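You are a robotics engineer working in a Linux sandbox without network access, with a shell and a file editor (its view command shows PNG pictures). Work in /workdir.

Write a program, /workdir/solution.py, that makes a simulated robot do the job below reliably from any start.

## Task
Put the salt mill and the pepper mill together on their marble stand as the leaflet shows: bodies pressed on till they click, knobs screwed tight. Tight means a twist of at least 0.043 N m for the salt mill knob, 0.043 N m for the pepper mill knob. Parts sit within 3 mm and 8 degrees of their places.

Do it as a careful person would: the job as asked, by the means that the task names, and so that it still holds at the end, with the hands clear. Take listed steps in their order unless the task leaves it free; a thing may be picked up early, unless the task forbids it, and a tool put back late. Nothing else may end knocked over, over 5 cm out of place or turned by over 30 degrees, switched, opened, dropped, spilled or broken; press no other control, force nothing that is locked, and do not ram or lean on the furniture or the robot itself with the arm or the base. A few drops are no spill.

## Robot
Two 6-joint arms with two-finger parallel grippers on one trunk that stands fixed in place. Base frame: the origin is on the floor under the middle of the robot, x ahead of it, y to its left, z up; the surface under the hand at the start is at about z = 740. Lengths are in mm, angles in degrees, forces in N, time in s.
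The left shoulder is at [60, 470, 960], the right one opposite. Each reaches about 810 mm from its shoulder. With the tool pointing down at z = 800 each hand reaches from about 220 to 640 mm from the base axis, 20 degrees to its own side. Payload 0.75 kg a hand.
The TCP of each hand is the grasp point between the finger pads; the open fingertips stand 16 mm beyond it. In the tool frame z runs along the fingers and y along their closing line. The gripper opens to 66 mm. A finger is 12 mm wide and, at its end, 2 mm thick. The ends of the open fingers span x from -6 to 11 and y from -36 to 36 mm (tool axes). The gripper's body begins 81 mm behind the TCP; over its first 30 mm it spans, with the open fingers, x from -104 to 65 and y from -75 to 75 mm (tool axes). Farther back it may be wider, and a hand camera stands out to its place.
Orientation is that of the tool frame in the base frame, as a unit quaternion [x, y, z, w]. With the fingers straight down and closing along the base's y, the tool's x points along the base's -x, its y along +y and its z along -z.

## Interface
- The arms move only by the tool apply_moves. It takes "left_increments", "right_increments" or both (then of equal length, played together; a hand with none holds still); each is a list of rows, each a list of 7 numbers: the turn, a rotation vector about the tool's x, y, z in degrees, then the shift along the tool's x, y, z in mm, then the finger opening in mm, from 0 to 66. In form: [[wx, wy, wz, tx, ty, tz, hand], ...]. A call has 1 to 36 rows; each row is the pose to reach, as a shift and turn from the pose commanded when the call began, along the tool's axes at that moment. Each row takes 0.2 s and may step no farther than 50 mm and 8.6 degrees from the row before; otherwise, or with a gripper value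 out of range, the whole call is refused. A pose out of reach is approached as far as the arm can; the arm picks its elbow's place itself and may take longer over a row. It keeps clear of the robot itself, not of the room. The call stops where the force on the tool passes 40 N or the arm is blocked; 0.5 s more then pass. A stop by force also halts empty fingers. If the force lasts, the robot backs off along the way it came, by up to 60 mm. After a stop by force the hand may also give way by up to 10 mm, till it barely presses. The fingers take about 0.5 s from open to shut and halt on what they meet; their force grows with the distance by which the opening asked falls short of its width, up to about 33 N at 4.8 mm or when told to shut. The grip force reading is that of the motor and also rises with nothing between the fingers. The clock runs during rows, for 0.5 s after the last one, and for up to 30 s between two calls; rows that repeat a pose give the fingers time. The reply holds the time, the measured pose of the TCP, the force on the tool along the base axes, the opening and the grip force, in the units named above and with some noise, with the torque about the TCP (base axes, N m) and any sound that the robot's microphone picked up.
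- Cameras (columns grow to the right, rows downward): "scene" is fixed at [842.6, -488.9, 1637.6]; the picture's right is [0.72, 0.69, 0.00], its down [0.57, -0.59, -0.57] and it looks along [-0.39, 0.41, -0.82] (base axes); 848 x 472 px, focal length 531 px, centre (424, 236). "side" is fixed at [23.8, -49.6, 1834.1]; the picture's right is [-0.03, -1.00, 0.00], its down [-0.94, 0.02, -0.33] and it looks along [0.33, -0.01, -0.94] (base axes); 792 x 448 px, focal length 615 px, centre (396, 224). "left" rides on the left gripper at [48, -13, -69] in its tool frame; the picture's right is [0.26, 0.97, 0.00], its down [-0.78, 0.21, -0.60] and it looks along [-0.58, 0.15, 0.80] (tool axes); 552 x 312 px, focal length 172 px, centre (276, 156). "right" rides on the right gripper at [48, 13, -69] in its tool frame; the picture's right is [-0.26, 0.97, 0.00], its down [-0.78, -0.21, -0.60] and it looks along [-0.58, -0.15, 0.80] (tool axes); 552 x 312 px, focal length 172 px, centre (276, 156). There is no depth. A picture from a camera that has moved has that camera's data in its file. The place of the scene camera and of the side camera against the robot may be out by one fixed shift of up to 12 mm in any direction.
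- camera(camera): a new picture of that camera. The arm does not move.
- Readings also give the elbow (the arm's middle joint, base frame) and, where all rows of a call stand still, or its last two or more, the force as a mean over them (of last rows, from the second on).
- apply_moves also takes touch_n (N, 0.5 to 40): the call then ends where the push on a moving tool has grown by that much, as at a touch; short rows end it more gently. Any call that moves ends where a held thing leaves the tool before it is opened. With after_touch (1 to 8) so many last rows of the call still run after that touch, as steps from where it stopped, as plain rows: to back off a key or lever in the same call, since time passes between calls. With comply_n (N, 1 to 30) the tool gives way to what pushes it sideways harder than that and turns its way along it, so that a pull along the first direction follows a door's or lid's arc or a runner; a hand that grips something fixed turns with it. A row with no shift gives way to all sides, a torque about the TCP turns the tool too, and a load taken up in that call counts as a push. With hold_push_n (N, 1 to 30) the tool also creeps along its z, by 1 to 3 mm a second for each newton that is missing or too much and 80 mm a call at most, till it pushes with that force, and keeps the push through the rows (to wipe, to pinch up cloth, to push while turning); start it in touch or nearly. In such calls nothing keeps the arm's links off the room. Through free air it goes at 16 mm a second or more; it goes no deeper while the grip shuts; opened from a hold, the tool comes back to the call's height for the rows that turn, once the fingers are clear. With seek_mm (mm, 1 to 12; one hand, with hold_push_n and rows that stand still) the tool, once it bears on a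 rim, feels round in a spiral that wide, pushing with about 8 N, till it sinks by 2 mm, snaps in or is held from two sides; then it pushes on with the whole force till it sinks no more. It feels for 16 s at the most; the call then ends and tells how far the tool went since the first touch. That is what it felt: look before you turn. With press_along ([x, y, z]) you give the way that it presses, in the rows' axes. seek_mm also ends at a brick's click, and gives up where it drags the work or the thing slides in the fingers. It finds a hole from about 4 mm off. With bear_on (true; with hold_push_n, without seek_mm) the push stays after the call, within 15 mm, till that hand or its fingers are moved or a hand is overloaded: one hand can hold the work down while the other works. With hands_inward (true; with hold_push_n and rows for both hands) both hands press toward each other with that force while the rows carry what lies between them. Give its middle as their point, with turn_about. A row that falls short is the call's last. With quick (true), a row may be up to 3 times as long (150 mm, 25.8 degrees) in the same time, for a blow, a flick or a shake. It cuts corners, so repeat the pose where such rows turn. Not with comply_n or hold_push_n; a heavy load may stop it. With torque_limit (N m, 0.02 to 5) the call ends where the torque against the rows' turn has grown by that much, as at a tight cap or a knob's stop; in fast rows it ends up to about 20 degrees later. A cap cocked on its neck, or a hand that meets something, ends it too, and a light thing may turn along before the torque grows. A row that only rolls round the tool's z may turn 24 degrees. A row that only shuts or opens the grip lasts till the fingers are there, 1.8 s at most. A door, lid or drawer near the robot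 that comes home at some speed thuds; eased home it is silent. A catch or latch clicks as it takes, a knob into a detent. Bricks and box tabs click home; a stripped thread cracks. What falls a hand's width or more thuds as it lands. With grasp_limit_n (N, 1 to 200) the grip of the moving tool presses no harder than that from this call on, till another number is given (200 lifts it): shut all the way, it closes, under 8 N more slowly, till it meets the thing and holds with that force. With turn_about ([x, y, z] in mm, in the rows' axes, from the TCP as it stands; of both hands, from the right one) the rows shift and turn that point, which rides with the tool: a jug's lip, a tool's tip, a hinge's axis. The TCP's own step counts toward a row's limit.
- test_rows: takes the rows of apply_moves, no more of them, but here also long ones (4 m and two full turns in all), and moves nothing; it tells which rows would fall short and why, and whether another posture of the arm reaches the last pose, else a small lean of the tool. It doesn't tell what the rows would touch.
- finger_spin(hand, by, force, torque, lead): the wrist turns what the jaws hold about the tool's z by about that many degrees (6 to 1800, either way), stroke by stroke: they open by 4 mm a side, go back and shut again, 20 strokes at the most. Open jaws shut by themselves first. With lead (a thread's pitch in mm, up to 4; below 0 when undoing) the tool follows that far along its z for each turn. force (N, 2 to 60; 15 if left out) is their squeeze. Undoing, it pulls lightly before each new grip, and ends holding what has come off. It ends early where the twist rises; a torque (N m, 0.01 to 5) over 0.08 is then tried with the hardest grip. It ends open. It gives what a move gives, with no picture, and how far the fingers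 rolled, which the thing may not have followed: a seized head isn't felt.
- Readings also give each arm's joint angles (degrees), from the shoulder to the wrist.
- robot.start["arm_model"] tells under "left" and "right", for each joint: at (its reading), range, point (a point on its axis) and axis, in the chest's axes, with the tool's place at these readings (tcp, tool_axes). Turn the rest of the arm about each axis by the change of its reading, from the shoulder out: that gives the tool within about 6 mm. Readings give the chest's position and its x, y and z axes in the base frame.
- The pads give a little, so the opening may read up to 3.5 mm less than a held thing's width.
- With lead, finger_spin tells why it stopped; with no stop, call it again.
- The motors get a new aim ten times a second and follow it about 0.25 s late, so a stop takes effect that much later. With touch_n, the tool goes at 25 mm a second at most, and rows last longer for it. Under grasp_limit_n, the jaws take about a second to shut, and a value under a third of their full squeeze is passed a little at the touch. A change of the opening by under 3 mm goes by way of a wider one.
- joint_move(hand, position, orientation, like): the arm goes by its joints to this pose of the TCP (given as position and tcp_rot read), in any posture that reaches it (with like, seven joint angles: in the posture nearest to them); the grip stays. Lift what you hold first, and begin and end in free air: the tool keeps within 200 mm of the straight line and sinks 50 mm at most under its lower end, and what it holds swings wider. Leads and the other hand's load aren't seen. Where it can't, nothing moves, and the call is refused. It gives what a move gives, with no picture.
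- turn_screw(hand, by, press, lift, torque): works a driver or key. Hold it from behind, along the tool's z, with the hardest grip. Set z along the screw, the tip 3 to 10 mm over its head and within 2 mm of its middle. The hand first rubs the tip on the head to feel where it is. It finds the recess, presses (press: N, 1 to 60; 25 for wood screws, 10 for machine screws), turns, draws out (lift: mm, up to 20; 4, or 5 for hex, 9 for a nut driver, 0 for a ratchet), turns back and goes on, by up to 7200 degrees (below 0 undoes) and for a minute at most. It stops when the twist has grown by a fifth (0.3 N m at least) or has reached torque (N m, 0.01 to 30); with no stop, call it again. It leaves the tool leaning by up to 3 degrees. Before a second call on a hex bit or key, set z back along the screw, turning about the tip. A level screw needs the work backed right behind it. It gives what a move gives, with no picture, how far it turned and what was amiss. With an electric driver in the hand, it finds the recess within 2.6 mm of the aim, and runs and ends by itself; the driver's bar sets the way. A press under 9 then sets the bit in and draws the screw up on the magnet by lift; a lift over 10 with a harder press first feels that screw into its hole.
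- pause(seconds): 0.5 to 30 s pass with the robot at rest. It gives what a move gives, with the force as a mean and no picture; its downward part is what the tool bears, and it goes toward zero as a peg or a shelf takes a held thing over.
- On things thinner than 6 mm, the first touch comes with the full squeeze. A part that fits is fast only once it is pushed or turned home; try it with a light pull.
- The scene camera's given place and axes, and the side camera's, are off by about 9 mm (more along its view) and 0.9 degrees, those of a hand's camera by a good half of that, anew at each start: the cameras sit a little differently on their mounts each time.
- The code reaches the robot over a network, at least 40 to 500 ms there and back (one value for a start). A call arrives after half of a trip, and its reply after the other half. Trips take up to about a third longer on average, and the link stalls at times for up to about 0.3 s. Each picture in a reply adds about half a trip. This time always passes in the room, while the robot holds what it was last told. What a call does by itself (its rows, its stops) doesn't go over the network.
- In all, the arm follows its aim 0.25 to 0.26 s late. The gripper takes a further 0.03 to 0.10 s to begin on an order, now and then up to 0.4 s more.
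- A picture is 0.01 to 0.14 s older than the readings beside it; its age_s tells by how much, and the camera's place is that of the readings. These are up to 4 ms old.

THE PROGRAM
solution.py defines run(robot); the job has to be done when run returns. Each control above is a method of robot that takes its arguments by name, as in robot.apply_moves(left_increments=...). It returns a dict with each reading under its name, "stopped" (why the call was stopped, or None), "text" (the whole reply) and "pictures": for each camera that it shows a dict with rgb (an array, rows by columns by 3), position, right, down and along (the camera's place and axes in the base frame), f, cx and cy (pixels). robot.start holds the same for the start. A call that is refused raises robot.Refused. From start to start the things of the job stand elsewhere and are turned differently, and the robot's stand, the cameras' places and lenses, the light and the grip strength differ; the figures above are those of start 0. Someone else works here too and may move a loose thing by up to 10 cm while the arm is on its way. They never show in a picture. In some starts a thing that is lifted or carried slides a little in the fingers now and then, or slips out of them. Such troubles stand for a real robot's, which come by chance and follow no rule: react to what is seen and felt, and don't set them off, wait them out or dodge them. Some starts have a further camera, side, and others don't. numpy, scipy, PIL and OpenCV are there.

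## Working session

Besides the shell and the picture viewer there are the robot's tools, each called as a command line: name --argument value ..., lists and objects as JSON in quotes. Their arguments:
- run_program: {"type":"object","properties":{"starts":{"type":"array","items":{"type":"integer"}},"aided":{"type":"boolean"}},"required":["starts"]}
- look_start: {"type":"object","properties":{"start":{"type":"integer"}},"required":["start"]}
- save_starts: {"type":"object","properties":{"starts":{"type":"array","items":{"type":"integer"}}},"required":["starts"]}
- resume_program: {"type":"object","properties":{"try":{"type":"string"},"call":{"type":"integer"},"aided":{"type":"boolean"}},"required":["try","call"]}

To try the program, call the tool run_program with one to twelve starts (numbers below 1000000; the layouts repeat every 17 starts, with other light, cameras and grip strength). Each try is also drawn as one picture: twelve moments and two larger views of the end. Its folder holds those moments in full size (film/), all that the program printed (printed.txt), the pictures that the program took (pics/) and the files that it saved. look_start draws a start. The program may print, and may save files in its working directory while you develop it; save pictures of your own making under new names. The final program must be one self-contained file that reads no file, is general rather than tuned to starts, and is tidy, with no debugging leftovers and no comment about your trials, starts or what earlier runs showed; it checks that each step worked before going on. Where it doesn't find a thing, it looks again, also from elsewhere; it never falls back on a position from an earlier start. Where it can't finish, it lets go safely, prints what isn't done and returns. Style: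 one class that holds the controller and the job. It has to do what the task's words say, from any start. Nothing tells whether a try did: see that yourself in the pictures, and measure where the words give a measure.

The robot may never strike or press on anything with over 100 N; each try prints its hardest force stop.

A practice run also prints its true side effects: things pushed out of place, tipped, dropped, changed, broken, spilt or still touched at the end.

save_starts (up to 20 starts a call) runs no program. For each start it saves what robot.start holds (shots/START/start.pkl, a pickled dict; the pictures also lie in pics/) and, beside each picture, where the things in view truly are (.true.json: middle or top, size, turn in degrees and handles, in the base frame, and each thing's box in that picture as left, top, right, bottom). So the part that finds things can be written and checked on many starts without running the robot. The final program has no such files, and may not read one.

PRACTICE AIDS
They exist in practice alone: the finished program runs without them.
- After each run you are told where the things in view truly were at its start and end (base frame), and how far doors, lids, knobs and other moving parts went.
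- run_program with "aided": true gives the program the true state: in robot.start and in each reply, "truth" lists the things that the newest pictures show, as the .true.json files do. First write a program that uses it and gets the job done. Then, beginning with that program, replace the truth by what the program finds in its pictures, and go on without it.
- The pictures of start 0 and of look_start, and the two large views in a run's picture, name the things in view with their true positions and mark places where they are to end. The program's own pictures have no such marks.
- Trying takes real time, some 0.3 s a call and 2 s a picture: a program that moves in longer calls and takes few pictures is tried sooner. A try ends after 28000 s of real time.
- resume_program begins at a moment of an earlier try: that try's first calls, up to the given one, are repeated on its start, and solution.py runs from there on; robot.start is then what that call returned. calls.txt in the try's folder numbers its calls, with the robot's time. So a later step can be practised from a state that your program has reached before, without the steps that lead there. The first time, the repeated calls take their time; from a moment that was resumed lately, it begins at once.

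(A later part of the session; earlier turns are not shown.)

```bash
cd /workdir; ls -R runs/003_start0 | head -40; cut -c1-700 runs/003_start0/printed.txt | head -120; cat runs/003_start0/calls.txt | cut -c1-200 | head -8
```

```text
runs/003_start0:
calls.txt
film
film.png
pics
printed.txt
solution.py

runs/003_start0/film:
00_0s.png
01_0s.png
02_3s.png
03_3s.png
04_3s.png
05_3s.png
06_8s.png
07_8s.png
08_8s.png
09_8s.png
10_12s.png
11_12s.png

runs/003_start0/pics:
000_left.json
000_left.png
000_right.json
000_right.png
000_scene.json
000_scene.png
000_side.json
000_side.png
003_left.json
003_left.png
004_scene.json
004_scene.png
/workdir/runs/003_start0 ['.link', 'solution.py', 'printed.txt', 'pics'] solution.py True
['Refused', 'start']
dict_keys(['stopped', 'text', 'time_s', 'left_position', 'left_tcp_rot', 'left_wrist_force', 'left_moment', 'left_grip_width', 'left_finger_force', 'left_joint angles', 'left_elbow', 'right_position', 'right_tcp_rot', 'right_wrist_force', 'right_moment', 'right_grip_width', 'right_finger_force', 'right_joint angles', 'right_elbow', 'chest position', 'chest axes', 'truth', 'pictures', 'arm_model'])
[{'name': 'marble mill stand', 'centre': [482.0, -81.0, 751.0], 'size': [200.0, 100.0, 23.0], 'yaw': 13.0, 'tilt': 0, 'foot_top_z': [740.0, 763.0]}, {'name': 'salt mill foot', 'centre': [362.0, 270.0, 761.0], 'size': [54.0, 54.0, 18.0], 'yaw': 146.0, 'tilt': 0, 'foot_top_z': [752.0, 770.0]}, {'name': 'salt mill shaft', 'centre': [536.0, 223.0, 831.0], 'size': [23.0, 23.0, 155.0], 'yaw': -90.0, 'tilt': 0, 'foot_top_z': [754.0, 909.0]}, {'name': 'salt burr ring', 'centre': [330.0, 41.0, 749.0], 'size': [34.0, 34.0, 18.0], 'yaw': 53.0, 'tilt': 0, 'foot_top_z': [740.0, 758.0]}, {'name': 'mill spring', 'centre': [417.0, 208.0, 763.0], 'size': [12.0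, 12.0, 22.0], 'yaw': -153.0, 'tilt': 0, 'foot_to
real 0.6570470333099365
time_s: 1.4
left_position: [351.2, 33.1, 953.7]
left_tcp_rot: [0.004, 1.0, 0.009, -0.004]
left_wrist_force: [5.7, -9.6, 3.8]
left_moment: [0.24, 0.06, 0.04]
left_grip_width: 66.1
left_finger_force: 0.1
left_joint angles: [56.4, 37.3, 0.0, 54.4, -0.1, 89.4, 56.0]
left_elbow: [187.0, 279.1, 1163.0]
right_position: [412.6, -368.6, 1047.4]
right_tcp_rot: [-0.001, 1.0, -0.002, -0.006]
right_wrist_force: [2.4, 0.6, 1.8]
right_moment: [-0.06, 0.11, 0.01]
right_grip_width: 66.1
right_finger_force: 0.0
right_joint angles: [16.0, 2.0, 0.0, 90.1, 0.0, 88.7, 15.8]
right_elbow: [126.9, -451.2, 1258.0]
left joints allow a turn about the tool's z of: [230.0, -120.0]
chest position: [-0.1, 0.0, 960.0]
chest axes: [[1.0, 0.0, 0.0], [0.0, 1.0, 0.0], [0.0, 0.0, 1.0]]
dict_keys(['stopped', 'text', 'time_s', 'left_position', 'left_tcp_rot', 'left_wrist_force', 'left_moment', 'left_grip_width', 'left_finger_force', 'left_joint angles', 'left_elbow', 'right_position', 'right_tcp_rot', 'right_wrist_force', 'right_moment', 'right_grip_width', 'right_finger_force', 'right_joint angles', 'right_elbow', "left joints allow a turn about the tool's z of", 'chest position', 'chest axes', 'truth', 'pictures']) dict_keys([])
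real 0.389995813369751
time_s: 2.5
left_position: [351.1, 33.7, 952.8]
left_tcp_rot: [0.003, 1.0, 0.01, -0.005]
left_wrist_force: [6.6, -10.1, 2.2]
left_mean force: [7.09, -10.62, 2.99]
left_moment: [0.25, 0.07, 0.01]
left_grip_width: 66.1
left_finger_force: 0.0
left_joint angles: [56.3, 37.3, 0.0, 54.7, -0.1, 89.3, 56.0]
left_elbow: [187.0, 279.1, 1163.0]
right_position: [412.5, -368.6, 1047.3]
right_tcp_rot: [-0.002, 1.0, -0.002, -0.006]
right_wrist_force: [2.4, 0.4, 0.4]
right_mean force: [2.42, 0.73, 1.39]
right_moment: [-0.07, 0.14, 0.01]
right_grip_width: 66.1
right_finger_force: 0.0
right_joint angles: [16.0, 2.0, 0.0, 90.1, 0.0, 88.7, 15.8]
right_elbow: [126.9, -451.2, 1258.0]
chest position: [-0.1, 0.0, 960.0]
chest axes: [[1.0, 0.0, 0.0], [0.0, 1.0, 0.0], [0.0, 0.0, 1.0]]
dict_keys(['stopped', 'text', 'time_s', 'left_position', 'left_tcp_rot', 'left_wrist_force', 'left_mean force', 'left_moment', 'left_grip_width', 'left_finger_force', 'left_joint angles', 'left_elbow', 'right_position', 'right_tcp_rot', 'right_wrist_force', 'right_mean force', 'right_moment', 'right_grip_width', 'right_finger_force', 'right_joint angles', 'right_elbow', 'chest position', 'chest axes', 'truth', 'pictures']) dict_keys([])
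real 0.4113337993621826
taken
dict_keys(['stopped', 'text', 'taken', 'truth', 'pictures']) dict_keys(['left'])
[{'name': 'marble mill stand', 'centre': [482.0, -81.0, 751.0], 'size': [200.0, 100.0, 23.0], 'yaw': 13.0, 'tilt': 0, 'foot_top_z': [740.0, 763.0]}, {'name': 'salt mill foot', 'centre': [362.0, 270.0, 761.0], 'size': [54.0, 54.0, 18.0], 'yaw': 146.0, 'tilt': 0, 'foot_top_z': [752.0, 770.0]}, {'name': 'salt mill shaft', 'centre': [536.0, 223.0, 831.0], 'size': [23.0, 23.0, 155.0], 'yaw': -90.0, 'tilt': 0, 'foot_top_z': [754.0, 909.0]}, {'name': 'salt burr ring', 'centre': [330.0, 41.0, 749.0], 'size': [34.0, 34.0, 18.0], 'yaw': 53.0, 'tilt': 0, 'foot_top_z': [740.0, 758.0]}, {'name': 'mill spring', 'centre': [417.0, 208.0, 763.0], 'size': [12.0, 12.0, 22.0], 'yaw': -153.0, 'tilt': 0, 'foot_to
real 0.6135680675506592
real 0.1481790542602539
{'stopped': None, 'text': 'left hand would fall short: row 1 (row 1: the arm is stretched; short by 323.0 mm and 0.0 degrees; no clear posture reaches the last pose from here)', 'left hand would fall short': 'row 1 (row 1: the arm is stretched; short by 323.0 mm and 0.0 degrees; no clear posture reaches the last pose from here)', 'truth': [{'name': 'marble mill stand', 'centre': [482.0, -81.0, 751.0], 'size': [200.0, 100.0, 23.0], 'yaw': 13.0, 'tilt': 0, 'foot_top_z': [740.0, 763.0]}, {'name': 'salt mill foot', 'centre': [362.0, 270.0, 761.0], 'size': [54.0, 54.0, 18.0], 'yaw': 146.0, 'tilt': 0, 'foot_top_z': [752.0, 770.0]}, {'name': 'salt mill shaft', 'centre': [536.0, 223.0, 831.0], 'size
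[350.4, 34.5, 949.6] [0.003, 1.0, 0.011, -0.006] [56.3, 37.3, 0.0, 55.3, -0.1, 89.0, 56.0] 3.7 0.3649327754974365
[350.0, 35.3, 947.5] [0.003, 1.0, 0.013, -0.007] [56.4, 37.3, 0.0, 55.7, -0.1, 88.8, 56.0] 4.5 0.3630640506744385
[349.1, 34.8, 947.5] [0.004, 1.0, 0.013, -0.007] [56.5, 37.2, 0.0, 55.8, -0.1, 88.7, 56.0] 5.3 0.3119940757751465
[348.1, 34.2, 947.5] [0.004, 1.0, 0.013, -0.007] [56.6, 37.2, 0.0, 55.8, -0.1, 88.7, 56.1] 6.1 0.3322737216949463
[347.3, 34.9, 945.0] [0.004, 1.0, 0.015, -0.009] [56.6, 37.2, 0.0, 56.3, -0.1, 88.5, 56.2] 6.8 0.3027024269104004
[346.7, 35.9, 944.5] [0.004, 1.0, 0.015, -0.009] [56.6, 36.9, 0.0, 56.8, -0.1, 88.2, 56.2] 7.7 0.31107664108276367
[346.6, 35.9, 944.6] [0.004, 1.0, 0.015, -0.009] [56.6, 36.9, 0.0, 56.9, -0.1, 88.2, 56.2] 8.4 0.32401585578918457
[346.6, 35.9, 944.8] [0.004, 1.0, 0.015, -0.009] [56.6, 36.9, 0.0, 56.9, -0.1, 88.2, 56.2] 9.2 0.5248372554779053
[347.0, 35.1, 947.1] [0.003, 1.0, 0.013, -0.007] [56.6, 36.9, 0.0, 56.5, -0.1, 88.4, 56.2] 10.0 0.3212761878967285
[347.0, 35.0, 947.4] [0.003, 1.0, 0.013, -0.007] [56.6, 36.9, 0.0, 56.5, -0.1, 88.4, 56.2] 10.8 0.3477005958557129
[347.1, 35.0, 947.6] [0.004, 1.0, 0.012, -0.007] [56.6, 36.8, 0.0, 56.4, -0.1, 88.4, 56.2] 11.6 0.30669355392456055
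[348.1, 35.0, 948.5] [0.003, 1.0, 0.011, -0.006] [56.5, 36.8, 0.0, 56.3, -0.1, 88.4, 56.2] 12.4 0.3307497501373291
1 1.4 s apply_moves
2 2.5 s pause
3 2.6 s camera
4 2.7 s camera
5 2.9 s test_rows
6 3.7 s apply_moves
7 4.5 s apply_moves
8 5.3 s apply_moves
```

```bash
mkdir -p /workdir/dev; cd /workdir
cat > dev/base.py <<'E'
import os, sys, time, pickle
import numpy as np
from scipy.spatial.transform import Rotation as Rot
np.set_printoptions(precision=2, suppress=True, linewidth=200)
DOWN=np.diag([-1.,1,-1])
def rot(v): return Rot.from_rotvec(v,degrees=True).as_matrix()
def rvec(R): return Rot.from_matrix(R).as_rotvec(degrees=True)
J=[0,1,3,4,5,6]
class Kin:
    def __init__(s,m,chest):
        s.q0=np.array(m['at'])[J]; s.pt=np.array(m['point'])[J]+chest; s.ax=np.array(m['axis'])[J]
        s.ax/=np.linalg.norm(s.ax,axis=1)[:,None]
        s.tcp=np.array(m['tcp'])+chest; s.R0=Rot.from_matrix(np.array(m['tool_axes']).T).as_matrix()
        s.range=np.array(m['range'])[J]
    def fk(s,q,jac=False):
        R=np.eye(3); t=np.zeros(3); A=[];P=[]
        for a,p,d in zip(s.ax,s.pt,q-s.q0):
            A.append(R@a);P.append(R@p+t)
            Rj=rot(a*d); t=t+R@(p-Rj@p); R=R@Rj
        p=R@s.tcp+t; Rt=R@s.R0
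        if jac:
            A=np.array(A);P=np.array(P)
            return p,Rt,np.vstack([np.cross(A,p-P).T*np.pi/180,A.T])
        return p,Rt
    def ik(s,p,R,q):
        q=np.array(q,float)
        for i in range(30):
            p1,R1,Jm=s.fk(q,True)
            e=np.r_[p-p1,rvec(R@R1.T)]
            if np.abs(e).max()<1e-4: break
            d=np.linalg.solve(Jm.T@Jm+1e-4*np.eye(6),Jm.T@e)
            q+=d*min(1,20/np.abs(d).max())
        return q
class Rob:
    def __init__(s,robot):
        s.r=robot; s.last=robot.start; s.log=[]; s.n=0
        am=robot.start.get('arm_model')
        if am is None:
            am=pickle.load(open('/workdir/shots/0/start.pkl','rb'))['arm_model']
        s.kin={h:Kin(am[h],np.array([0,0,960.])) for h in ('left','right')}
        s.cmd={h:[s.pos(h),s.ori(h)] for h in ('left','right')}
        s.grip={h:66. for h in ('left','right')}
        s.truth=robot.start.get('truth')
        s.log.append(('start',{},s.strip(robot.start)))
    def strip(s,r):
        d={k:v for k,v in r.items() if k not in('pictures',)}
        d['pictures']={c:{k:v for k,v in p.items() if k!='rgb'} for c,p in r['pictures'].items()}
        return d
    def call(s,name,**kw):
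        r=getattr(s.r,name)(**kw); s.n+=1
        s.log.append((name,kw,s.strip(r)))
        if 'left_position' in r: s.last=r
        if 'truth' in r: s.truth=r['truth']
        return r
    def save(s): pickle.dump(s.log,open('log.pkl','wb'))
    def pos(s,h): return np.array(s.last[h+'_position'])
    def ori(s,h): return Rot.from_quat(s.last[h+'_tcp_rot']).as_matrix()
    def q(s,h): return np.array(s.last[h+'_joint angles'])[J]
    def cam(s,c): return s.call('camera',camera=c)['pictures'][c]
    def jmove(s,h,p,R):
        r=s.call('joint_move',hand=h,position=list(map(float,p)),orientation=list(map(float,Rot.from_matrix(R).as_quat())))
        s.cmd[h]=[np.array(p,float),R]; return r
    def rows(s,h,poses,grip=None,**kw):
        p0,R0=s.cmd[h]
        if grip is not None: s.grip[h]=grip
        rows=[[*map(float,rvec(R0.T@R)),*map(float,R0.T@(p-p0)),float(s.grip[h])] for p,R in poses]
        r=s.call('apply_moves',**{h+'_increments':rows},**kw)
        s.cmd[h]=[np.array(poses[-1][0],float),poses[-1][1]]
        return r
    def line(s,h,p,R=None,step=40,astep=8,hold=0,**kw):
        p0,R0=s.cmd[h]; p=np.array(p,float)
        if R is None: R=R0
        w=rvec(R@R0.T); n=int(max(1,np.ceil(np.linalg.norm(p-p0)/step),np.ceil(np.linalg.norm(w)/astep)))
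        poses=[(p0+(p-p0)*i/n,rot(w*i/n)@R0) for i in range(1,n+1)]+[(p,R)]*hold
        for i in range(0,len(poses),36):
            r=s.rows(h,poses[i:i+36],**kw)
            if r['stopped']: print('STOPPED',r['stopped']); break
        return r
    def thing(s,name,near=None):
        l=[t for t in s.truth if t['name']==name]
        if near is not None: l.sort(key=lambda t:np.linalg.norm(np.array(t['centre'][:2])-near[:2]))
        return l[0] if l else None
E
cat > solution.py <<'E'
import sys; sys.path.insert(0,'/workdir/dev')
from base import *
def run(robot):
    b=Rob(robot); h='left'; k=b.kin[h]
    p=np.array([450,100,950.])
    r=b.jmove(h,p,DOWN); print(r['text'][:400])
    qc=k.ik(p,DOWN,b.q(h)); print('qc',qc,b.q(h)-qc, k.fk(b.q(h))[0],b.pos(h))
    def qnow(): return k.ik(b.pos(h),b.ori(h),b.q(h))
    for i in range(3):
        b.call('pause',seconds=1); print('pause',b.q(h)-qc,b.pos(h))
    # all joints stepped together
    d=0
    for st in [0.1]*14+[-0.1]*26+[0.1]*12:
        d+=st
        b.rows(h,[k.fk(qc+d)])
        print(f'{d:5.2f}',b.q(h)-qc,qnow()-qc,b.last[h+'_wrist_force'])
    # decaying dithers
    for amp,n,rep in [(1.5,12,1),(1.5,12,1),(1.0,12,1),(1.0,8,2),(1.0,8,2),(1.5,18,2),(1.5,18,2)]:
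        for sg in (1,-1):
            b.rows(h,[k.fk(qc+sg*2)]*2)
            poses=[]
            for i in range(n): poses+= [k.fk(qc+sg*amp*(-1)**(i+1)*(1-(i+1)/n))]*rep
            b.rows(h,poses)
            print('dither',amp,n,rep,sg,qnow()-qc,b.pos(h)-p,b.last[h+'_wrist_force'])
    for sg in (1,-1,1,-1):
        b.rows(h,[k.fk(qc+sg*2)]*2)
        b.rows(h,[k.fk(qc+sg*x) for x in (1.5,1,.5,.25,0,0)])
        print('approach',sg,qnow()-qc,b.pos(h)-p,b.last[h+'_wrist_force'])
        b.call('pause',seconds=2);print('   pause',sg,qnow()-qc,b.pos(h)-p)
    b.save()
E
```

```text
(no output)
```

run_program --starts '[0]'

```text
start 0: the program crashed; ended at 49 s after 58 calls; force stops 0; side effects: none; picture: runs/004_start0/film.png
truly, at the start (base frame, mm): marble mill stand middle [482.0, -81.0, 751.0], turned 13.0 degrees; salt mill foot middle [362.0, 270.0, 761.0], turned 146.0 degrees; salt mill shaft middle [536.0, 223.0, 831.0], turned -90.0 degrees; salt burr ring middle [330.0, 41.0, 749.0], turned 53.0 degrees; mill spring middle [417.0, 208.0, 763.0], turned -153.0 degrees; mill bush middle [499.0, 65.0, 748.0], turned -45.0 degrees; salt mill top middle [410.0, 405.0, 757.0], turned -112.0 degrees; pepper mill foot middle [325.0, -133.0, 749.0], turned -13.0 degrees; pepper mill shaft middle [536.0, -313.0, 831.0], turned -90.0 degrees; pepper burr ring middle [357.0, -275.0, 761.0], turned 36.0 degrees; mill spring middle [533.0, -465.0, 751.0], turned -47.0 degrees; mill bush middle [451.0, -399.0, 760.0], turned 152.0 degrees; pepper mill top middle [561.0, -228.0, 769.0], turned -18.0 degrees; salt mill body middle [575.0, 394.0, 790.0], turned -20.0 degrees; salt mill knob middle [474.0, 193.0, 762.0], turned 158.0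 degrees; pepper mill body middle [456.0, -493.0, 790.0], turned -56.0 degrees
truly, at the end (base frame, mm): marble mill stand middle [482.0, -81.0, 751.0], turned 13.0 degrees; salt mill foot middle [362.0, 270.0, 761.0], turned 146.0 degrees; salt mill shaft middle [536.0, 223.0, 831.0], turned -90.0 degrees; salt burr ring middle [330.0, 41.0, 749.0], turned 53.0 degrees; mill spring middle [417.0, 208.0, 763.0], turned -153.0 degrees; mill bush middle [499.0, 65.0, 748.0], turned -45.0 degrees; salt mill top middle [410.0, 405.0, 757.0], turned -112.0 degrees; pepper mill foot middle [325.0, -133.0, 749.0], turned -13.0 degrees; pepper mill shaft middle [536.0, -313.0, 831.0], turned -90.0 degrees; pepper burr ring middle [357.0, -275.0, 761.0], turned 36.0 degrees; mill spring middle [533.0, -465.0, 751.0], turned -47.0 degrees; mill bush middle [451.0, -399.0, 760.0], turned 152.0 degrees; pepper mill top middle [561.0, -228.0, 769.0], turned -18.0 degrees; salt mill body middle [575.0, 394.0, 790.0], turned -20.0 degrees; salt mill knob middle [474.0, 193.0, 762.0], turned 158.0 degrees; pepper mill body middle [456.0, -493.0, 790.0], turned -56.0 degrees
0.45] [8.5, -8.3, -2.6]
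-0.80 [-0.59  1.23 -0.24 -0.83 -0.91 -0.55] [-0.65  1.24 -0.37 -0.73 -0.81 -0.52] [14.9, -14.2, 0.6]
-0.90 [-0.69  1.13 -1.14 -0.83 -0.21 -0.65] [-0.72  1.16 -1.14 -0.8  -0.21 -0.59] [-4.0, 3.5, -4.9]
-1.00 [-0.79  1.13 -1.34 -1.03 -0.11 -0.75] [-0.83  1.1  -1.27 -0.96 -0.19 -0.71] [-4.7, 4.0, -4.2]
-1.10 [-0.89  1.13 -1.34 -1.13 -0.81 -0.75] [-0.82  1.17 -1.38 -1.18 -0.73 -0.69] [18.9, -16.5, 2.4]
-1.20 [-1.09  1.13 -1.24 -1.13 -0.81 -0.95] [-1.06  1.11 -1.28 -1.18 -0.78 -0.93] [4.8, -4.7, -3.1]
-1.10 [-1.09  1.03 -0.94 -1.13 -0.91 -0.95] [-1.07  0.96 -0.95 -1.18 -0.95 -0.94] [19.4, -16.6, 2.2]
-1.00 [-1.09  0.93 -0.84 -1.13 -0.91 -0.95] [-1.03  0.89 -0.79 -1.18 -0.88 -0.9 ] [6.3, -5.3, -2.3]
-0.90 [-0.99  0.83 -0.54 -1.13 -1.11 -0.95] [-1.03  0.9  -0.56 -1.11 -1.04 -0.9 ] [16.9, -15.0, 2.6]
-0.80 [-0.79  0.83 -0.14 -1.13 -1.11 -0.75] [-0.77  0.83 -0.15 -1.04 -1.13 -0.74] [13.4, -12.2, 0.6]
-0.70 [-0.79  0.83 -0.14 -0.73 -0.41 -0.75] [-0.74  0.77 -0.05 -0.65 -0.57 -0.73] [-5.5, 4.4, -3.9]
-0.60 [-0.79  0.83 -0.24 -0.63 -0.51 -0.75] [-0.71  0.72 -0.01 -0.73 -0.66 -0.7 ] [5.3, -6.4, 0.5]
-0.50 [-0.69  0.83 -0.14 -0.63 -0.41 -0.75] [-0.69  0.74  0.05 -0.74 -0.57 -0.68] [0.0, 0.3, -1.4]
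-0.40 [-0.59  0.83  0.26 -0.63 -0.61 -0.65] [-0.56  0.82  0.21 -0.67 -0.57 -0.54] [12.8, -12.5, 3.1]
-0.30 [-0.39  0.83  0.26 -0.63 -0.61 -0.45] [-0.43  0.79  0.29 -0.66 -0.61 -0.41] [8.5, -6.6, 1.6]
-0.20 [-0.39  0.83  1.16 -0.23 -0.91 -0.45] [-0.38  0.83  1.11 -0.28 -0.9  -0.49] [10.4, -9.0, 1.3]
-0.10 [-0.19  0.83  1.16 -0.23 -0.81 -0.35] [-0.22  0.86  1.08 -0.28 -0.73 -0.32] [0.8, 1.0, -2.5]
-0.00 [ 0.01  0.83  1.16 -0.23 -0.31 -0.15] [-0.04  0.72  1.3  -0.21 -0.41 -0.15] [-7.0, 7.0, -2.9]
Traceback (most recent call last):
  File "solution.py", line 23, in run
    b.rows(h,poses)
    ~~~~~~^^^^^^^^^
  File "/workdir/dev/base.py", line 67, in rows
    r=s.call('apply_moves',**{h+'_increments':rows},**kw)
  File "/workdir/dev/base.py", line 50, in call
    r=getattr(s.r,name)(**kw); s.n+=1
Refused: row 1 steps farther than a row can; nothing moved
```

```bash
cd /workdir; head -56 runs/004_start0/printed.txt | cut -c1-150
```

```text
time_s: 1.1
left_position: [453.2, 105.3, 946.7]
left_tcp_rot: [-0.009, 1.0, 0.003, -0.004]
left_wrist_force: [1.6, -0.3, 5.2]
left_moment: [0.15, 0.14, 0.02]
left_grip_width: 66.1
left_finger_force: 0.0
left_joint angles: [42.8, 40.0, 0.0, 51.0, 0.0, 89.6, 43.8]
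left_elbow: [235.0, 307.9, 1152.0]
right_position: [412.6, -368.6, 1047.4]
right_tcp_rot: [-0.001, 1.0, -0.002, -0.006]
right_wrist_forc
qc [43.49 39.77 50.74  0.03 89.51 43.45] [-0.69  0.23  0.26 -0.03  0.09  0.35] [453.56 105.64 946.55] [453.2 105.3 946.7]
pause [-0.09  0.33  0.26 -0.03  0.09  0.25] [449.5 101.5 945.4]
pause [-0.09  0.33  0.36 -0.03  0.09  0.25] [449.5 101.5 945. ]
pause [-0.09  0.33  0.36  0.07  0.09  0.25] [449.5 101.4 944.9]
 0.10 [-0.09  0.43  0.56  0.07 -0.11  0.15] [-0.09  0.45  0.51  0.06 -0.07  0.14] [-5.6, 5.2, 0.9]
 0.20 [ 0.21  0.43  0.96  0.07 -0.21  0.25] [ 0.16  0.52  0.8   0.05 -0.1   0.28] [2.4, -2.6, 4.5]
 0.30 [ 0.31  0.53  0.96  0.07 -0.11  0.45] [ 0.33  0.51  0.93  0.05 -0.06  0.44] [-1.6, 2.8, 0.5]
 0.40 [ 0.31  0.63  0.96  0.37 -0.11  0.45] [ 0.35  0.62  0.92  0.46 -0.08  0.45] [-3.4, 2.4, 1.2]
 0.50 [0.41 1.23 0.86 0.37 0.49 0.45] [0.46 1.2  0.8  0.36 0.52 0.57] [-6.6, 6.6, -0.2]
 0.60 [0.51 1.23 1.16 0.37 0.19 0.55] [0.52 1.18 1.2  0.44 0.22 0.62] [6.7, -7.2, 3.2]
 0.70 [0.61 1.23 1.26 0.47 0.59 0.65] [0.61 1.35 1.04 0.44 0.69 0.71] [-11.1, 10.1, -1.5]
 0.80 [0.61 1.63 1.06 0.77 0.99 0.65] [0.65 1.53 1.12 0.76 0.94 0.63] [-14.1, 13.4, -3.0]
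 0.90 [0.61 1.63 0.96 0.77 0.89 0.65] [0.68 1.65 0.91 0.76 1.02 0.66] [3.4, -2.5, 3.3]
 1.00 [0.81 1.63 1.06 0.77 0.99 0.75] [0.84 1.73 0.86 0.85 1.07 0.83] [-5.3, 5.2, 0.9]
 1.10 [1.01 1.63 1.56 0.87 0.69 0.95] [0.99 1.7  1.54 0.86 0.74 0.97] [4.2, -5.3, 3.7]
 1.20 [1.01 1.63 1.66 1.17 0.79 0.95] [1.03 1.69 1.67 1.18 0.78 0.99] [3.6, -3.2, 2.8]
 1.30 [1.21 1.73 1.96 1.17 0.79 1.05] [1.24 1.68 1.98 1.19 0.81 1.09] [1.4, -0.7, 2.1]
 1.40 [1.41 1.73 2.06 1.17 0.79 1.15] [1.39 1.77 1.97 1.2  0.89 1.12] [3.0, -1.9, 2.3]
 1.30 [1.41 1.73 2.06 1.17 1.09 1.15] [1.41 1.69 2.08 1.2  1.18 1.14] [-8.0, 7.6, -1.7]
 1.20 [1.31 1.73 2.06 1.17 0.89 1.15] [1.36 1.77 1.94 1.11 1.   1.1 ] [4.7, -3.4, 3.2]
 1.10 [1.21 1.73 2.06 1.17 0.89 1.05] [1.24 1.69 2.09 1.18 0.84 0.97] [-1.9, 1.0, -0.4]
 1.00 [1.11 1.73 2.06 1.17 0.99 0.95] [1.19 1.75 1.94 1.1  1.02 0.93] [-10.1, 9.0, -3.4]
 0.90 [1.11 1.73 1.76 0.87 0.59 0.85] [1.11 1.67 1.92 0.86 0.39 0.85] [7.7, -7.6, 1.8]
 0.80 [1.01 1.73 1.66 0.87 0.79 0.85] [1.01 1.76 1.6  0.85 0.78 0.87] [-9.8, 9.7, -3.8]
 0.70 [0.71 1.73 1.66 0.87 0.49 0.65] [0.76 1.7  1.67 0.92 0.53 0.62] [-3.0, 3.4, -2.4]
 0.60 [0.71 1.73 1.26 0.57 0.49 0.55] [0.72 1.64 1.39 0.6  0.38 0.59] [-8.3, 7.3, -4.0]
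 0.50 [0.51 1.73 0.96 0.57 0.49 0.45] [0.53 1.75 0.89 0.59 0.61 0.51] [2.5, -2.5, 1.3]
 0.40 [0.51 1.73 0.96 0.57 0.49 0.45] [0.53 1.75 0.87 0.59 0.63 0.51] [-4.2, 3.9, -3.6]
 0.30 [0.51 1.73 0.86 0.27 0.49 0.45] [0.54 1.76 0.75 0.27 0.58 0.53] [-6.8, 6.8, -5.2]
 0.20 [ 0.31  1.73  0.86  0.27 -0.11  0.35] [0.32 1.75 0.75 0.35 0.02 0.31] [13.5, -11.6, 1.9]
 0.10 [0.11 1.63 0.66 0.27 0.19 0.15] [0.13 1.62 0.75 0.34 0.15 0.12] [-6.9, 5.2, -3.7]
 0.00 [0.11 1.63 0.46 0.07 0.09 0.15] [0.12 1.62 0.44 0.03 0.13 0.12] [6.1, -6.1, -0.3]
-0.10 [0.11 1.63 0.16 0.07 0.29 0.15] [0.12 1.6  0.23 0.03 0.19 0.12] [-4.0, 3.1, -4.6]
-0.20 [ 0.01  1.63  0.16 -0.23  0.19  0.05] [ 0.02  1.59  0.22 -0.21  0.13  0.14] [3.1, -3.6, -2.1]
-0.30 [-0.19  1.63 -0.24 -0.23 -0.11 -0.15] [-0.18  1.6  -0.27 -0.28 -0.12 -0.06] [13.0, -12.4, 1.2]
-0.40 [-0.29  1.53 -0.24 -0.33 -0.11 -0.25] [-0.28  1.61 -0.29 -0.44 -0.12 -0.16] [9.0, -8.1, -1.3]
-0.50 [-0.29  1.53 -0.24 -0.53 -0.21 -0.25] [-0.29  1.56 -0.27 -0.6  -0.26 -0.16] [-0.1, -0.9, -4.4]
-0.60 [-0.29  1.53 -0.24 -0.63 -0.61 -0.25] [-0.34  1.54 -0.29 -0.67 -0.62 -0.32] [15.0, -14.1, 0.3]
-0.70 [-0.59  1.53 -0.24 -0.63 -0.61 -0.55] [-0.58  1.55 -0.35 -0.67 -0.57 -0.45] [8.5, -8.3, -2.6]
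-0.80 [-0.59  1.23 -0.24 -0.83 -0.91 -0.55] [-0.65  1.24 -0.37 -0.73 -0.81 -0.52] [14.9, -14.2, 0.6]
-0.90 [-0.69  1.13 -1.14 -0.83 -0.21 -0.65] [-0.72  1.16 -1.14 -0.8  -0.21 -0.59] [-4.0, 3.5, -4.9]
-1.00 [-0.79  1.13 -1.34 -1.03 -0.11 -0.75] [-0.83  1.1  -1.27 -0.96 -0.19 -0.71] [-4.7, 4.0, -4.2]
-1.10 [-0.89  1.13 -1.34 -1.13 -0.81 -0.75] [-0.82  1.17 -1.38 -1.18 -0.73 -0.69] [18.9, -16.5, 2.4]
-1.20 [-1.09  1.13 -1.24 -1.13 -0.81 -0.95] [-1.06  1.11 -1.28 -1.18 -0.78 -0.93] [4.8, -4.7, -3.1]
```

```bash
cd /workdir; cat > solution.py <<'E'
import sys; sys.path.insert(0,'/workdir/dev')
from base import *
def run(robot):
    b=Rob(robot); h='left'; k=b.kin[h]
    p=np.array([450,100,950.])
    r=b.jmove(h,p,DOWN)
    qc=k.ik(p,DOWN,b.q(h))
    def qnow(): return k.ik(b.pos(h),b.ori(h),b.q(h))
    def show(*a): print(*a,qnow()-qc,b.pos(h)-p,rvec(b.ori(h)@DOWN.T),b.last[h+'_wrist_force'],b.last[h+'_moment'])
    W=np.array([.5,1,.7,.5,.5,.3])
    for amp,n,rep in [(1.0,12,1),(0.6,12,1),(1.0,8,2),(1.0,18,2),(1.0,12,3)]:
        for sg in (1,-1):
            b.rows(h,[k.fk(qc+sg*W*x) for x in (1,2,2,1)])
            poses=[]
            for i in range(n): poses+= [k.fk(qc+W*sg*amp*(-1)**(i+1)*(1-(i+1)/n))]*rep
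            b.rows(h,poses)
            show('dither',amp,n,rep,sg)
    for ax in range(3):
      for sg in (1,-1,1,-1):
        d=np.eye(3)[ax]*sg
        b.line(h,p+d*30)
        b.rows(h,[(p+d*x,DOWN) for x in (20,12,7,4,2,1,0,0)])
        show('approach',ax,sg)
        b.call('pause',seconds=2);show('   pause',ax,sg)
    print('slow descent')
    b.line(h,p+[0,0,30])
    for z in range(20,-42,-3):
        b.line(h,p+[0,0,z],step=3); print(z,b.pos(h)-p-[0,0,z],b.last[h+'_wrist_force'])
    b.save()
E
```

```text
(no output)
```

run_program --starts '[0]'

```text
start 0: the program ran to its end; ended at 151 s after 79 calls; force stops 0; side effects: none; picture: runs/005_start0/film.png
truly, at the start (base frame, mm): marble mill stand middle [482.0, -81.0, 751.0], turned 13.0 degrees; salt mill foot middle [362.0, 270.0, 761.0], turned 146.0 degrees; salt mill shaft middle [536.0, 223.0, 831.0], turned -90.0 degrees; salt burr ring middle [330.0, 41.0, 749.0], turned 53.0 degrees; mill spring middle [417.0, 208.0, 763.0], turned -153.0 degrees; mill bush middle [499.0, 65.0, 748.0], turned -45.0 degrees; salt mill top middle [410.0, 405.0, 757.0], turned -112.0 degrees; pepper mill foot middle [325.0, -133.0, 749.0], turned -13.0 degrees; pepper mill shaft middle [536.0, -313.0, 831.0], turned -90.0 degrees; pepper burr ring middle [357.0, -275.0, 761.0], turned 36.0 degrees; mill spring middle [533.0, -465.0, 751.0], turned -47.0 degrees; mill bush middle [451.0, -399.0, 760.0], turned 152.0 degrees; pepper mill top middle [561.0, -228.0, 769.0], turned -18.0 degrees; salt mill body middle [575.0, 394.0, 790.0], turned -20.0 degrees; salt mill knob middle [474.0, 193.0, 762.0], turned 158.0 degrees; pepper mill body middle [456.0, -493.0, 790.0],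 turned -56.0 degrees
truly, at the end (base frame, mm): marble mill stand middle [482.0, -81.0, 751.0], turned 13.0 degrees; salt mill foot middle [362.0, 270.0, 761.0], turned 146.0 degrees; salt mill shaft middle [536.0, 223.0, 831.0], turned -90.0 degrees; salt burr ring middle [330.0, 41.0, 749.0], turned 53.0 degrees; mill spring middle [417.0, 208.0, 763.0], turned -153.0 degrees; mill bush middle [499.0, 65.0, 748.0], turned -45.0 degrees; salt mill top middle [410.0, 405.0, 757.0], turned -112.0 degrees; pepper mill foot middle [325.0, -133.0, 749.0], turned -13.0 degrees; pepper mill shaft middle [536.0, -313.0, 831.0], turned -90.0 degrees; pepper burr ring middle [357.0, -275.0, 761.0], turned 36.0 degrees; mill spring middle [533.0, -465.0, 751.0], turned -47.0 degrees; mill bush middle [451.0, -399.0, 760.0], turned 152.0 degrees; pepper mill top middle [561.0, -228.0, 769.0], turned -18.0 degrees; salt mill body middle [575.0, 394.0, 790.0], turned -20.0 degrees; salt mill knob middle [474.0, 193.0, 762.0], turned 158.0 degrees; pepper mill body middle [456.0, -493.0, 790.0], turned -56.0 degrees
e 1 -1 [ 0.11  2.52 -0.8  -0.06  0.7   0.23] [ -0.9  -0.3 -19.5] [1.72 1.72 0.11] [14.9, -14.6, 1.5] [0.2, 0.11, 0.02]
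approach 1 1 [-0.26  0.78  0.35 -0.12  0.08 -0.26] [ 0.7  3.3 -9.1] [0.92 0.8  0.  ] [-13.8, 12.8, -3.4] [-0.17, -0.19, 0.01]
   pause 1 1 [-0.25  0.86  0.19 -0.12  0.17 -0.36] [ 0.8  3.  -9. ] [ 0.92  0.8  -0.11] [-12.6, 11.0, -2.8] [-0.14, -0.2, 0.02]
approach 1 -1 [ 0.12  2.26 -0.11 -0.06  0.28  0.23] [ -1.6   0.3 -20.6] [1.72 1.72 0.11] [18.9, -17.4, 0.9] [0.21, 0.16, 0.04]
   pause 1 -1 [ 0.11  2.19 -0.08 -0.06  0.32  0.22] [ -1.7   0.5 -20.1] [1.72 1.72 0.11] [15.7, -16.1, 0.3] [0.19, 0.15, 0.01]
approach 2 1 [ 0.1   2.15 -0.41 -0.13  0.45  0.1 ] [ -0.9   0.2 -18. ] [1.6  1.49 0.  ] [15.4, -15.8, 2.5] [0.17, 0.14, 0.0]
   pause 2 1 [ 0.06  2.   -0.2  -0.05  0.31  0.06] [ -1.    0.4 -17.7] [1.49 1.49 0.  ] [14.7, -12.1, 2.0] [0.15, 0.16, 0.01]
approach 2 -1 [-0.01  1.98  0.89  0.09 -0.11  0.1 ] [ -2.8   2.3 -23.1] [1.83 2.06 0.11] [1.8, -2.9, -5.7] [-0.11, -0.16, 0.02]
   pause 2 -1 [ 0.03  2.1   0.44 -0.07  0.21  0.15] [ -2.3   2.1 -21.9] [1.95 1.95 0.11] [3.5, -3.2, -4.2] [-0.06, -0.11, 0.04]
approach 2 1 [ 0.05  1.87 -0.09 -0.05  0.33  0.05] [ -1.2   0.8 -17. ] [1.49 1.49 0.  ] [15.6, -13.9, 2.7] [0.23, 0.18, 0.0]
   pause 2 1 [ 0.05  1.82 -0.03 -0.05  0.32  0.05] [ -1.3   0.9 -16.9] [1.49 1.49 0.  ] [13.6, -10.7, 1.0] [0.16, 0.19, -0.01]
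approach 2 -1 [ 0.08  1.74  0.43 -0.06  0.1   0.08] [ -2.2   1.3 -18.5] [1.6 1.6 0. ] [-4.9, 2.9, -5.1] [-0.14, -0.16, -0.03]
   pause 2 -1 [ 0.07  1.65  0.46 -0.05 -0.    0.07] [ -1.9   1.2 -17.8] [1.49 1.49 0.  ] [1.9, -1.1, -2.9] [-0.06, -0.09, 0.0]
slow descent
20 [ -0.6   0.5 -13.6] [12.3, -11.5, 4.0]
17 [ -0.5   0.9 -14.4] [12.5, -12.8, 3.9]
14 [ -1.    1.2 -14.8] [13.2, -13.6, 2.8]
11 [ -0.5   0.7 -14.3] [12.7, -11.6, 3.1]
8 [ -1.6   1.9 -19.1] [14.3, -14.8, 2.0]
5 [ -1.3   1.7 -18.1] [15.1, -13.8, 1.8]
2 [ -1.3   1.4 -16.6] [14.5, -12.0, 3.0]
-1 [ -1.5   1.7 -17.2] [15.0, -14.3, 0.8]
-4 [ -1.1   1.3 -15. ] [12.7, -12.0, 2.5]
-7 [ -0.9   1.2 -14.9] [12.0, -11.2, 2.5]
-10 [ -0.4   0.8 -12.3] [9.0, -8.7, 2.6]
-13 [ -0.4   0.6 -10.7] [7.6, -7.6, 3.3]
-16 [ -0.9   1.2 -12.1] [9.0, -7.9, 2.3]
-19 [ -0.8   1.2 -11.5] [9.2, -8.5, 2.9]
-22 [-0.9  1.2 -9.8] [3.1, -2.7, 1.3]
-25 [-0.7  1.  -9.2] [7.4, -7.3, 2.5]
-28 [-0.4  0.9 -9. ] [6.1, -6.3, 3.6]
-31 [-0.2  0.8 -7.7] [5.5, -4.3, 3.6]
-34 [-0.9  1.4 -8.3] [5.6, -5.3, 2.9]
-37 [-0.4  0.9 -5.5] [-0.2, -0.7, 2.8]
-40 [-0.8  1.  -6.5] [4.3, -3.5, 2.5]
```

```bash
cd /workdir; cat $(ls -d runs/* | tail -1)/printed.txt | cut -c1-170
```

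```text
dither 1.0 12 1 1 [ 0.01  1.67  0.37 -0.14  0.15  0.13] [ -1.5   1.9 -17.5] [1.6  1.49 0.11] [4.7, -4.5, -0.8] [0.11, 0.03, -0.01]
dither 1.0 12 1 -1 [-0.04  1.32  0.33 -0.05  0.13 -0.15] [ -1.1   1.8 -14.1] [ 1.26  1.26 -0.11] [3.6, -1.5, -0.3] [0.21, 0.09, 0.04]
dither 0.6 12 1 1 [-0.05  1.87  0.17  0.03 -0.01  0.18] [ -0.6   1.1 -18.4] [1.37 1.49 0.23] [12.9, -11.4, -0.5] [0.12, 0.0, -0.01]
dither 0.6 12 1 -1 [-0.1   0.89  0.16 -0.04  0.25  0.02] [-0.5  1.9 -9.1] [0.92 0.92 0.11] [-13.2, 11.7, -3.8] [-0.16, -0.22, -0.03]
dither 1.0 8 2 1 [ 0.09  1.39  0.51  0.12 -0.12  0.08] [ -2.2   0.4 -15.7] [1.15 1.37 0.  ] [7.9, -8.1, 0.2] [0.24, 0.15, 0.03]
dither 1.0 8 2 -1 [-0.14  1.05  1.51  0.03 -0.7   0.09] [ -1.7   3.2 -17.7] [1.26 1.37 0.23] [4.6, -4.5, -1.7] [-0.12, -0.13, -0.02]
dither 1.0 18 2 1 [ 0.    1.29  1.19 -0.22 -0.21  0.12] [ -2.4   3.3 -18.2] [1.72 1.49 0.11] [-4.2, 2.9, -4.7] [-0.19, -0.17, 0.01]
dither 1.0 18 2 -1 [-0.1   1.56 -0.39 -0.13  0.53 -0.1 ] [  0.3   1.6 -12.6] [1.26 1.15 0.  ] [2.8, -2.1, -0.6] [0.04, -0.07, -0.01]
dither 1.0 12 3 1 [-0.06  1.31  0.16 -0.13  0.23 -0.17] [ -0.6   1.9 -13.1] [ 1.26  1.15 -0.11] [-2.5, 3.2, -2.4] [-0.12, -0.18, -0.01]
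dither 1.0 12 3 -1 [-0.1   1.    0.59 -0.13  0.11  0.02] [ -1.1   2.9 -12.4] [1.26 1.15 0.11] [-6.6, 6.1, -2.1] [-0.23, -0.21, -0.03]
approach 0 1 [-0.3   2.72 -0.85 -0.16  0.64 -0.29] [  2.2   2.5 -21.1] [1.83 1.72 0.  ] [18.1, -16.2, 1.7] [0.22, 0.12, -0.01]
   pause 0 1 [-0.28  2.67 -0.86 -0.16  0.69 -0.39] [  2.    2.5 -20.6] [ 1.83  1.72 -0.11] [15.2, -14.7, 0.8] [0.21, 0.11, -0.01]
approach 0 -1 [ 0.13  0.34  0.86 -0.11  0.01  0.13] [-2.9  1.6 -7.7] [0.92 0.8  0.  ] [-12.6, 12.9, -4.2] [-0.14, -0.18, 0.01]
   pause 0 -1 [ 0.12  0.4   0.75 -0.11  0.05  0.13] [-2.7  1.5 -7.7] [0.92 0.8  0.  ] [-14.0, 12.3, -3.6] [-0.12, -0.24, 0.04]
approach 0 1 [-0.25  2.48 -0.54 -0.16  0.57 -0.24] [  1.3   2.7 -20.4] [1.83 1.72 0.  ] [18.2, -15.9, 1.8] [0.2, 0.14, 0.0]
   pause 0 1 [-0.26  2.35 -0.4  -0.08  0.48 -0.26] [  1.1   2.7 -19.9] [1.72 1.72 0.  ] [16.7, -15.0, -0.2] [0.18, 0.11, -0.02]
approach 0 -1 [ 0.13  0.79  0.01 -0.11  0.4   0.14] [-1.8  0.5 -7.5] [0.92 0.8  0.  ] [-11.1, 11.0, -3.0] [-0.08, -0.14, 0.02]
   pause 0 -1 [ 0.11  0.84 -0.07 -0.11  0.44  0.11] [-1.5  0.6 -7.5] [0.92 0.8  0.  ] [-9.8, 7.4, -1.7] [-0.02, -0.15, 0.04]
approach 1 1 [-0.19  0.46  0.55 -0.12  0.2  -0.3 ] [-0.5  3.5 -7.2] [ 0.92  0.8  -0.11] [-13.1, 12.5, -3.1] [-0.14, -0.21, -0.02]
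   pause 1 1 [-0.18  0.53  0.42 -0.12  0.27 -0.3 ] [-0.4  3.3 -7.1] [ 0.92  0.8  -0.11] [-11.6, 10.8, -2.8] [-0.07, -0.15, 0.01]
approach 1 -1 [ 0.16  2.65 -0.95 -0.14  0.81  0.16] [ -0.9  -0.5 -19.9] [1.83 1.72 0.  ] [18.1, -17.5, 1.7] [0.21, 0.15, 0.04]
   pause 1 -1 [ 0.11  2.52 -0.8  -0.06  0.7   0.23] [ -0.9  -0.3 -19.5] [1.72 1.72 0.11] [14.9, -14.6, 1.5] [0.2, 0.11, 0.02]
approach 1 1 [-0.26  0.78  0.35 -0.12  0.08 -0.26] [ 0.7  3.3 -9.1] [0.92 0.8  0.  ] [-13.8, 12.8, -3.4] [-0.17, -0.19, 0.01]
   pause 1 1 [-0.25  0.86  0.19 -0.12  0.17 -0.36] [ 0.8  3.  -9. ] [ 0.92  0.8  -0.11] [-12.6, 11.0, -2.8] [-0.14, -0.2, 0.02]
approach 1 -1 [ 0.12  2.26 -0.11 -0.06  0.28  0.23] [ -1.6   0.3 -20.6] [1.72 1.72 0.11] [18.9, -17.4, 0.9] [0.21, 0.16, 0.04]
   pause 1 -1 [ 0.11  2.19 -0.08 -0.06  0.32  0.22] [ -1.7   0.5 -20.1] [1.72 1.72 0.11] [15.7, -16.1, 0.3] [0.19, 0.15, 0.01]
approach 2 1 [ 0.1   2.15 -0.41 -0.13  0.45  0.1 ] [ -0.9   0.2 -18. ] [1.6  1.49 0.  ] [15.4, -15.8, 2.5] [0.17, 0.14, 0.0]
   pause 2 1 [ 0.06  2.   -0.2  -0.05  0.31  0.06] [ -1.    0.4 -17.7] [1.49 1.49 0.  ] [14.7, -12.1, 2.0] [0.15, 0.16, 0.01]
approach 2 -1 [-0.01  1.98  0.89  0.09 -0.11  0.1 ] [ -2.8   2.3 -23.1] [1.83 2.06 0.11] [1.8, -2.9, -5.7] [-0.11, -0.16, 0.02]
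   pause 2 -1 [ 0.03  2.1   0.44 -0.07  0.21  0.15] [ -2.3   2.1 -21.9] [1.95 1.95 0.11] [3.5, -3.2, -4.2] [-0.06, -0.11, 0.04]
approach 2 1 [ 0.05  1.87 -0.09 -0.05  0.33  0.05] [ -1.2   0.8 -17. ] [1.49 1.49 0.  ] [15.6, -13.9, 2.7] [0.23, 0.18, 0.0]
   pause 2 1 [ 0.05  1.82 -0.03 -0.05  0.32  0.05] [ -1.3   0.9 -16.9] [1.49 1.49 0.  ] [13.6, -10.7, 1.0] [0.16, 0.19, -0.01]
approach 2 -1 [ 0.08  1.74  0.43 -0.06  0.1   0.08] [ -2.2   1.3 -18.5] [1.6 1.6 0. ] [-4.9, 2.9, -5.1] [-0.14, -0.16, -0.03]
   pause 2 -1 [ 0.07  1.65  0.46 -0.05 -0.    0.07] [ -1.9   1.2 -17.8] [1.49 1.49 0.  ] [1.9, -1.1, -2.9] [-0.06, -0.09, 0.0]
slow descent
20 [ -0.6   0.5 -13.6] [12.3, -11.5, 4.0]
17 [ -0.5   0.9 -14.4] [12.5, -12.8, 3.9]
14 [ -1.    1.2 -14.8] [13.2, -13.6, 2.8]
11 [ -0.5   0.7 -14.3] [12.7, -11.6, 3.1]
8 [ -1.6   1.9 -19.1] [14.3, -14.8, 2.0]
5 [ -1.3   1.7 -18.1] [15.1, -13.8, 1.8]
2 [ -1.3   1.4 -16.6] [14.5, -12.0, 3.0]
-1 [ -1.5   1.7 -17.2] [15.0, -14.3, 0.8]
-4 [ -1.1   1.3 -15. ] [12.7, -12.0, 2.5]
-7 [ -0.9   1.2 -14.9] [12.0, -11.2, 2.5]
-10 [ -0.4   0.8 -12.3] [9.0, -8.7, 2.6]
-13 [ -0.4   0.6 -10.7] [7.6, -7.6, 3.3]
-16 [ -0.9   1.2 -12.1] [9.0, -7.9, 2.3]
-19 [ -0.8   1.2 -11.5] [9.2, -8.5, 2.9]
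-22 [-0.9  1.2 -9.8] [3.1, -2.7, 1.3]
-25 [-0.7  1.  -9.2] [7.4, -7.3, 2.5]
-28 [-0.4  0.9 -9. ] [6.1, -6.3, 3.6]
-31 [-0.2  0.8 -7.7] [5.5, -4.3, 3.6]
-34 [-0.9  1.4 -8.3] [5.6, -5.3, 2.9]
-37 [-0.4  0.9 -5.5] [-0.2, -0.7, 2.8]
-40 [-0.8  1.  -6.5] [4.3, -3.5, 2.5]
```

```bash
cd /workdir
cat > solution.py <<'E'
import sys; sys.path.insert(0,'/workdir/dev')
from base import *
def run(robot):
    b=Rob(robot)
    park={'left':[200,600,1080],'right':[200,-600,1080]}
    for h in park: b.jmove(h,park[h],DOWN)
    b.cam('scene'); b.cam('side')
    T=list(b.truth)
    for h,sg in (('left',1),('right',-1)):
        for t in T:
            c=np.array(t['centre'])
            if c[1]*sg<-100 and 'stand' not in t['name']: continue
            if c[1]*sg<0 and 'stand' not in t['name']: continue
            z=max(t['foot_top_z'][1]+45,800)
            for u in T:
                d=np.linalg.norm(np.array(u['centre'][:2])-c[:2])
                if d<70: z=max(z,u['foot_top_z'][1]+45)
                elif d<160: z=max(z,u['foot_top_z'][1]-50)
            b.line(h,[c[0],c[1],980],DOWN,hold=1); b.cam(h)
            if z<960:
                b.line(h,[c[0],c[1],z],DOWN,step=25,hold=2); b.cam(h)
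                b.line(h,[c[0],c[1],980],DOWN)
        b.line(h,[350,400*sg,1050],DOWN); b.jmove(h,park[h],DOWN)
    b.save()
E
```

```text
(no output)
```

run_program --starts '[0]' --aided true

```text
start 0: the program ran to its end; ended at 114 s after 93 calls; force stops 0; side effects: none; picture: runs/006_start0/film.png
truly, at the start (base frame, mm): marble mill stand middle [482.0, -81.0, 751.0], turned 13.0 degrees; salt mill foot middle [362.0, 270.0, 761.0], turned 146.0 degrees; salt mill shaft middle [536.0, 223.0, 831.0], turned -90.0 degrees; salt burr ring middle [330.0, 41.0, 749.0], turned 53.0 degrees; mill spring middle [417.0, 208.0, 763.0], turned -153.0 degrees; mill bush middle [499.0, 65.0, 748.0], turned -45.0 degrees; salt mill top middle [410.0, 405.0, 757.0], turned -112.0 degrees; pepper mill foot middle [325.0, -133.0, 749.0], turned -13.0 degrees; pepper mill shaft middle [536.0, -313.0, 831.0], turned -90.0 degrees; pepper burr ring middle [357.0, -275.0, 761.0], turned 36.0 degrees; mill spring middle [533.0, -465.0, 751.0], turned -47.0 degrees; mill bush middle [451.0, -399.0, 760.0], turned 152.0 degrees; pepper mill top middle [561.0, -228.0, 769.0], turned -18.0 degrees; salt mill body middle [575.0, 394.0, 790.0], turned -20.0 degrees; salt mill knob middle [474.0, 193.0, 762.0], turned 158.0 degrees; pepper mill body middle [456.0, -493.0, 790.0], turned -56.0 degrees
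truly, at the end (base frame, mm): marble mill stand middle [482.0, -81.0, 751.0], turned 13.0 degrees; salt mill foot middle [362.0, 270.0, 761.0], turned 146.0 degrees; salt mill shaft middle [536.0, 223.0, 831.0], turned -90.0 degrees; salt burr ring middle [330.0, 41.0, 749.0], turned 53.0 degrees; mill spring middle [417.0, 208.0, 763.0], turned -153.0 degrees; mill bush middle [499.0, 65.0, 748.0], turned -45.0 degrees; salt mill top middle [410.0, 405.0, 757.0], turned -112.0 degrees; pepper mill foot middle [325.0, -133.0, 749.0], turned -13.0 degrees; pepper mill shaft middle [536.0, -313.0, 831.0], turned -90.0 degrees; pepper burr ring middle [357.0, -275.0, 761.0], turned 36.0 degrees; mill spring middle [533.0, -465.0, 751.0], turned -47.0 degrees; mill bush middle [451.0, -399.0, 760.0], turned 152.0 degrees; pepper mill top middle [561.0, -228.0, 769.0], turned -18.0 degrees; salt mill body middle [575.0, 394.0, 790.0], turned -20.0 degrees; salt mill knob middle [474.0, 193.0, 762.0], turned 158.0 degrees; pepper mill body middle [456.0, -493.0, 790.0], turned -56.0 degrees
```

```bash
cd /workdir; cat > dev/view.py <<'E'
import sys,glob,cv2,numpy as np,os
def sheet(files,out,cols=3,scale=1.0,crop=None):
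    ims=[]
    for f in files:
        im=cv2.imread(f) if isinstance(f,str) else f
        if crop: im=im[crop[1]:crop[3],crop[0]:crop[2]]
        if scale!=1: im=cv2.resize(im,None,fx=scale,fy=scale,interpolation=cv2.INTER_CUBIC)
        im=im.copy()
        if isinstance(f,str): cv2.putText(im,os.path.basename(f)[:-4],(4,14),0,.5,(0,255,0),1)
        ims.append(im)
    H=max(i.shape[0] for i in ims);W=max(i.shape[1] for i in ims)
    ims=[cv2.copyMakeBorder(i,0,H-i.shape[0],0,W-i.shape[1],0) for i in ims]
    while len(ims)%cols: ims.append(ims[0]*0)
    cv2.imwrite(out,np.vstack([np.hstack(ims[i:i+cols]) for i in range(0,len(ims),cols)]))
E
cd dev; python3 -c "
from view import *
f=sorted(glob.glob('../runs/006_start0/pics/*_left.png'))[1:]
print(len(f)); sheet(f[:15],'../v/a.png')
"; cat ../runs/006_start0/pics/*left.json | tr '}' '\n' | head -3
```

```text
18
{"position": [303.5, 21.1, 1062.1], "right": [-0.2476, 0.9687, 0.0189], "down": [0.7827, 0.1884, 0.5932], "along": [0.5711, 0.1618, -0.8047], "f": 172.5, "cx": 276.0, "cy": 156.0, "age_s": 0.115
{"position": [379.1, 38.8, 1060.8], "right": [-0.2509, 0.9678, 0.0186], "down": [0.7836, 0.1918, 0.5909], "along": [0.5683, 0.1629, -0.8066], "f": 172.5, "cx": 276.0, "cy": 156.0, "age_s": 0.096
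{"position": [379.2, 38.7, 892.1], "right": [-0.252, 0.9677, 0.012], "down": [0.7806, 0.1959, 0.5936], "along": [0.572, 0.1589, -0.8047], "f": 172.5, "cx": 276.0, "cy": 156.0, "age_s": 0.093
```

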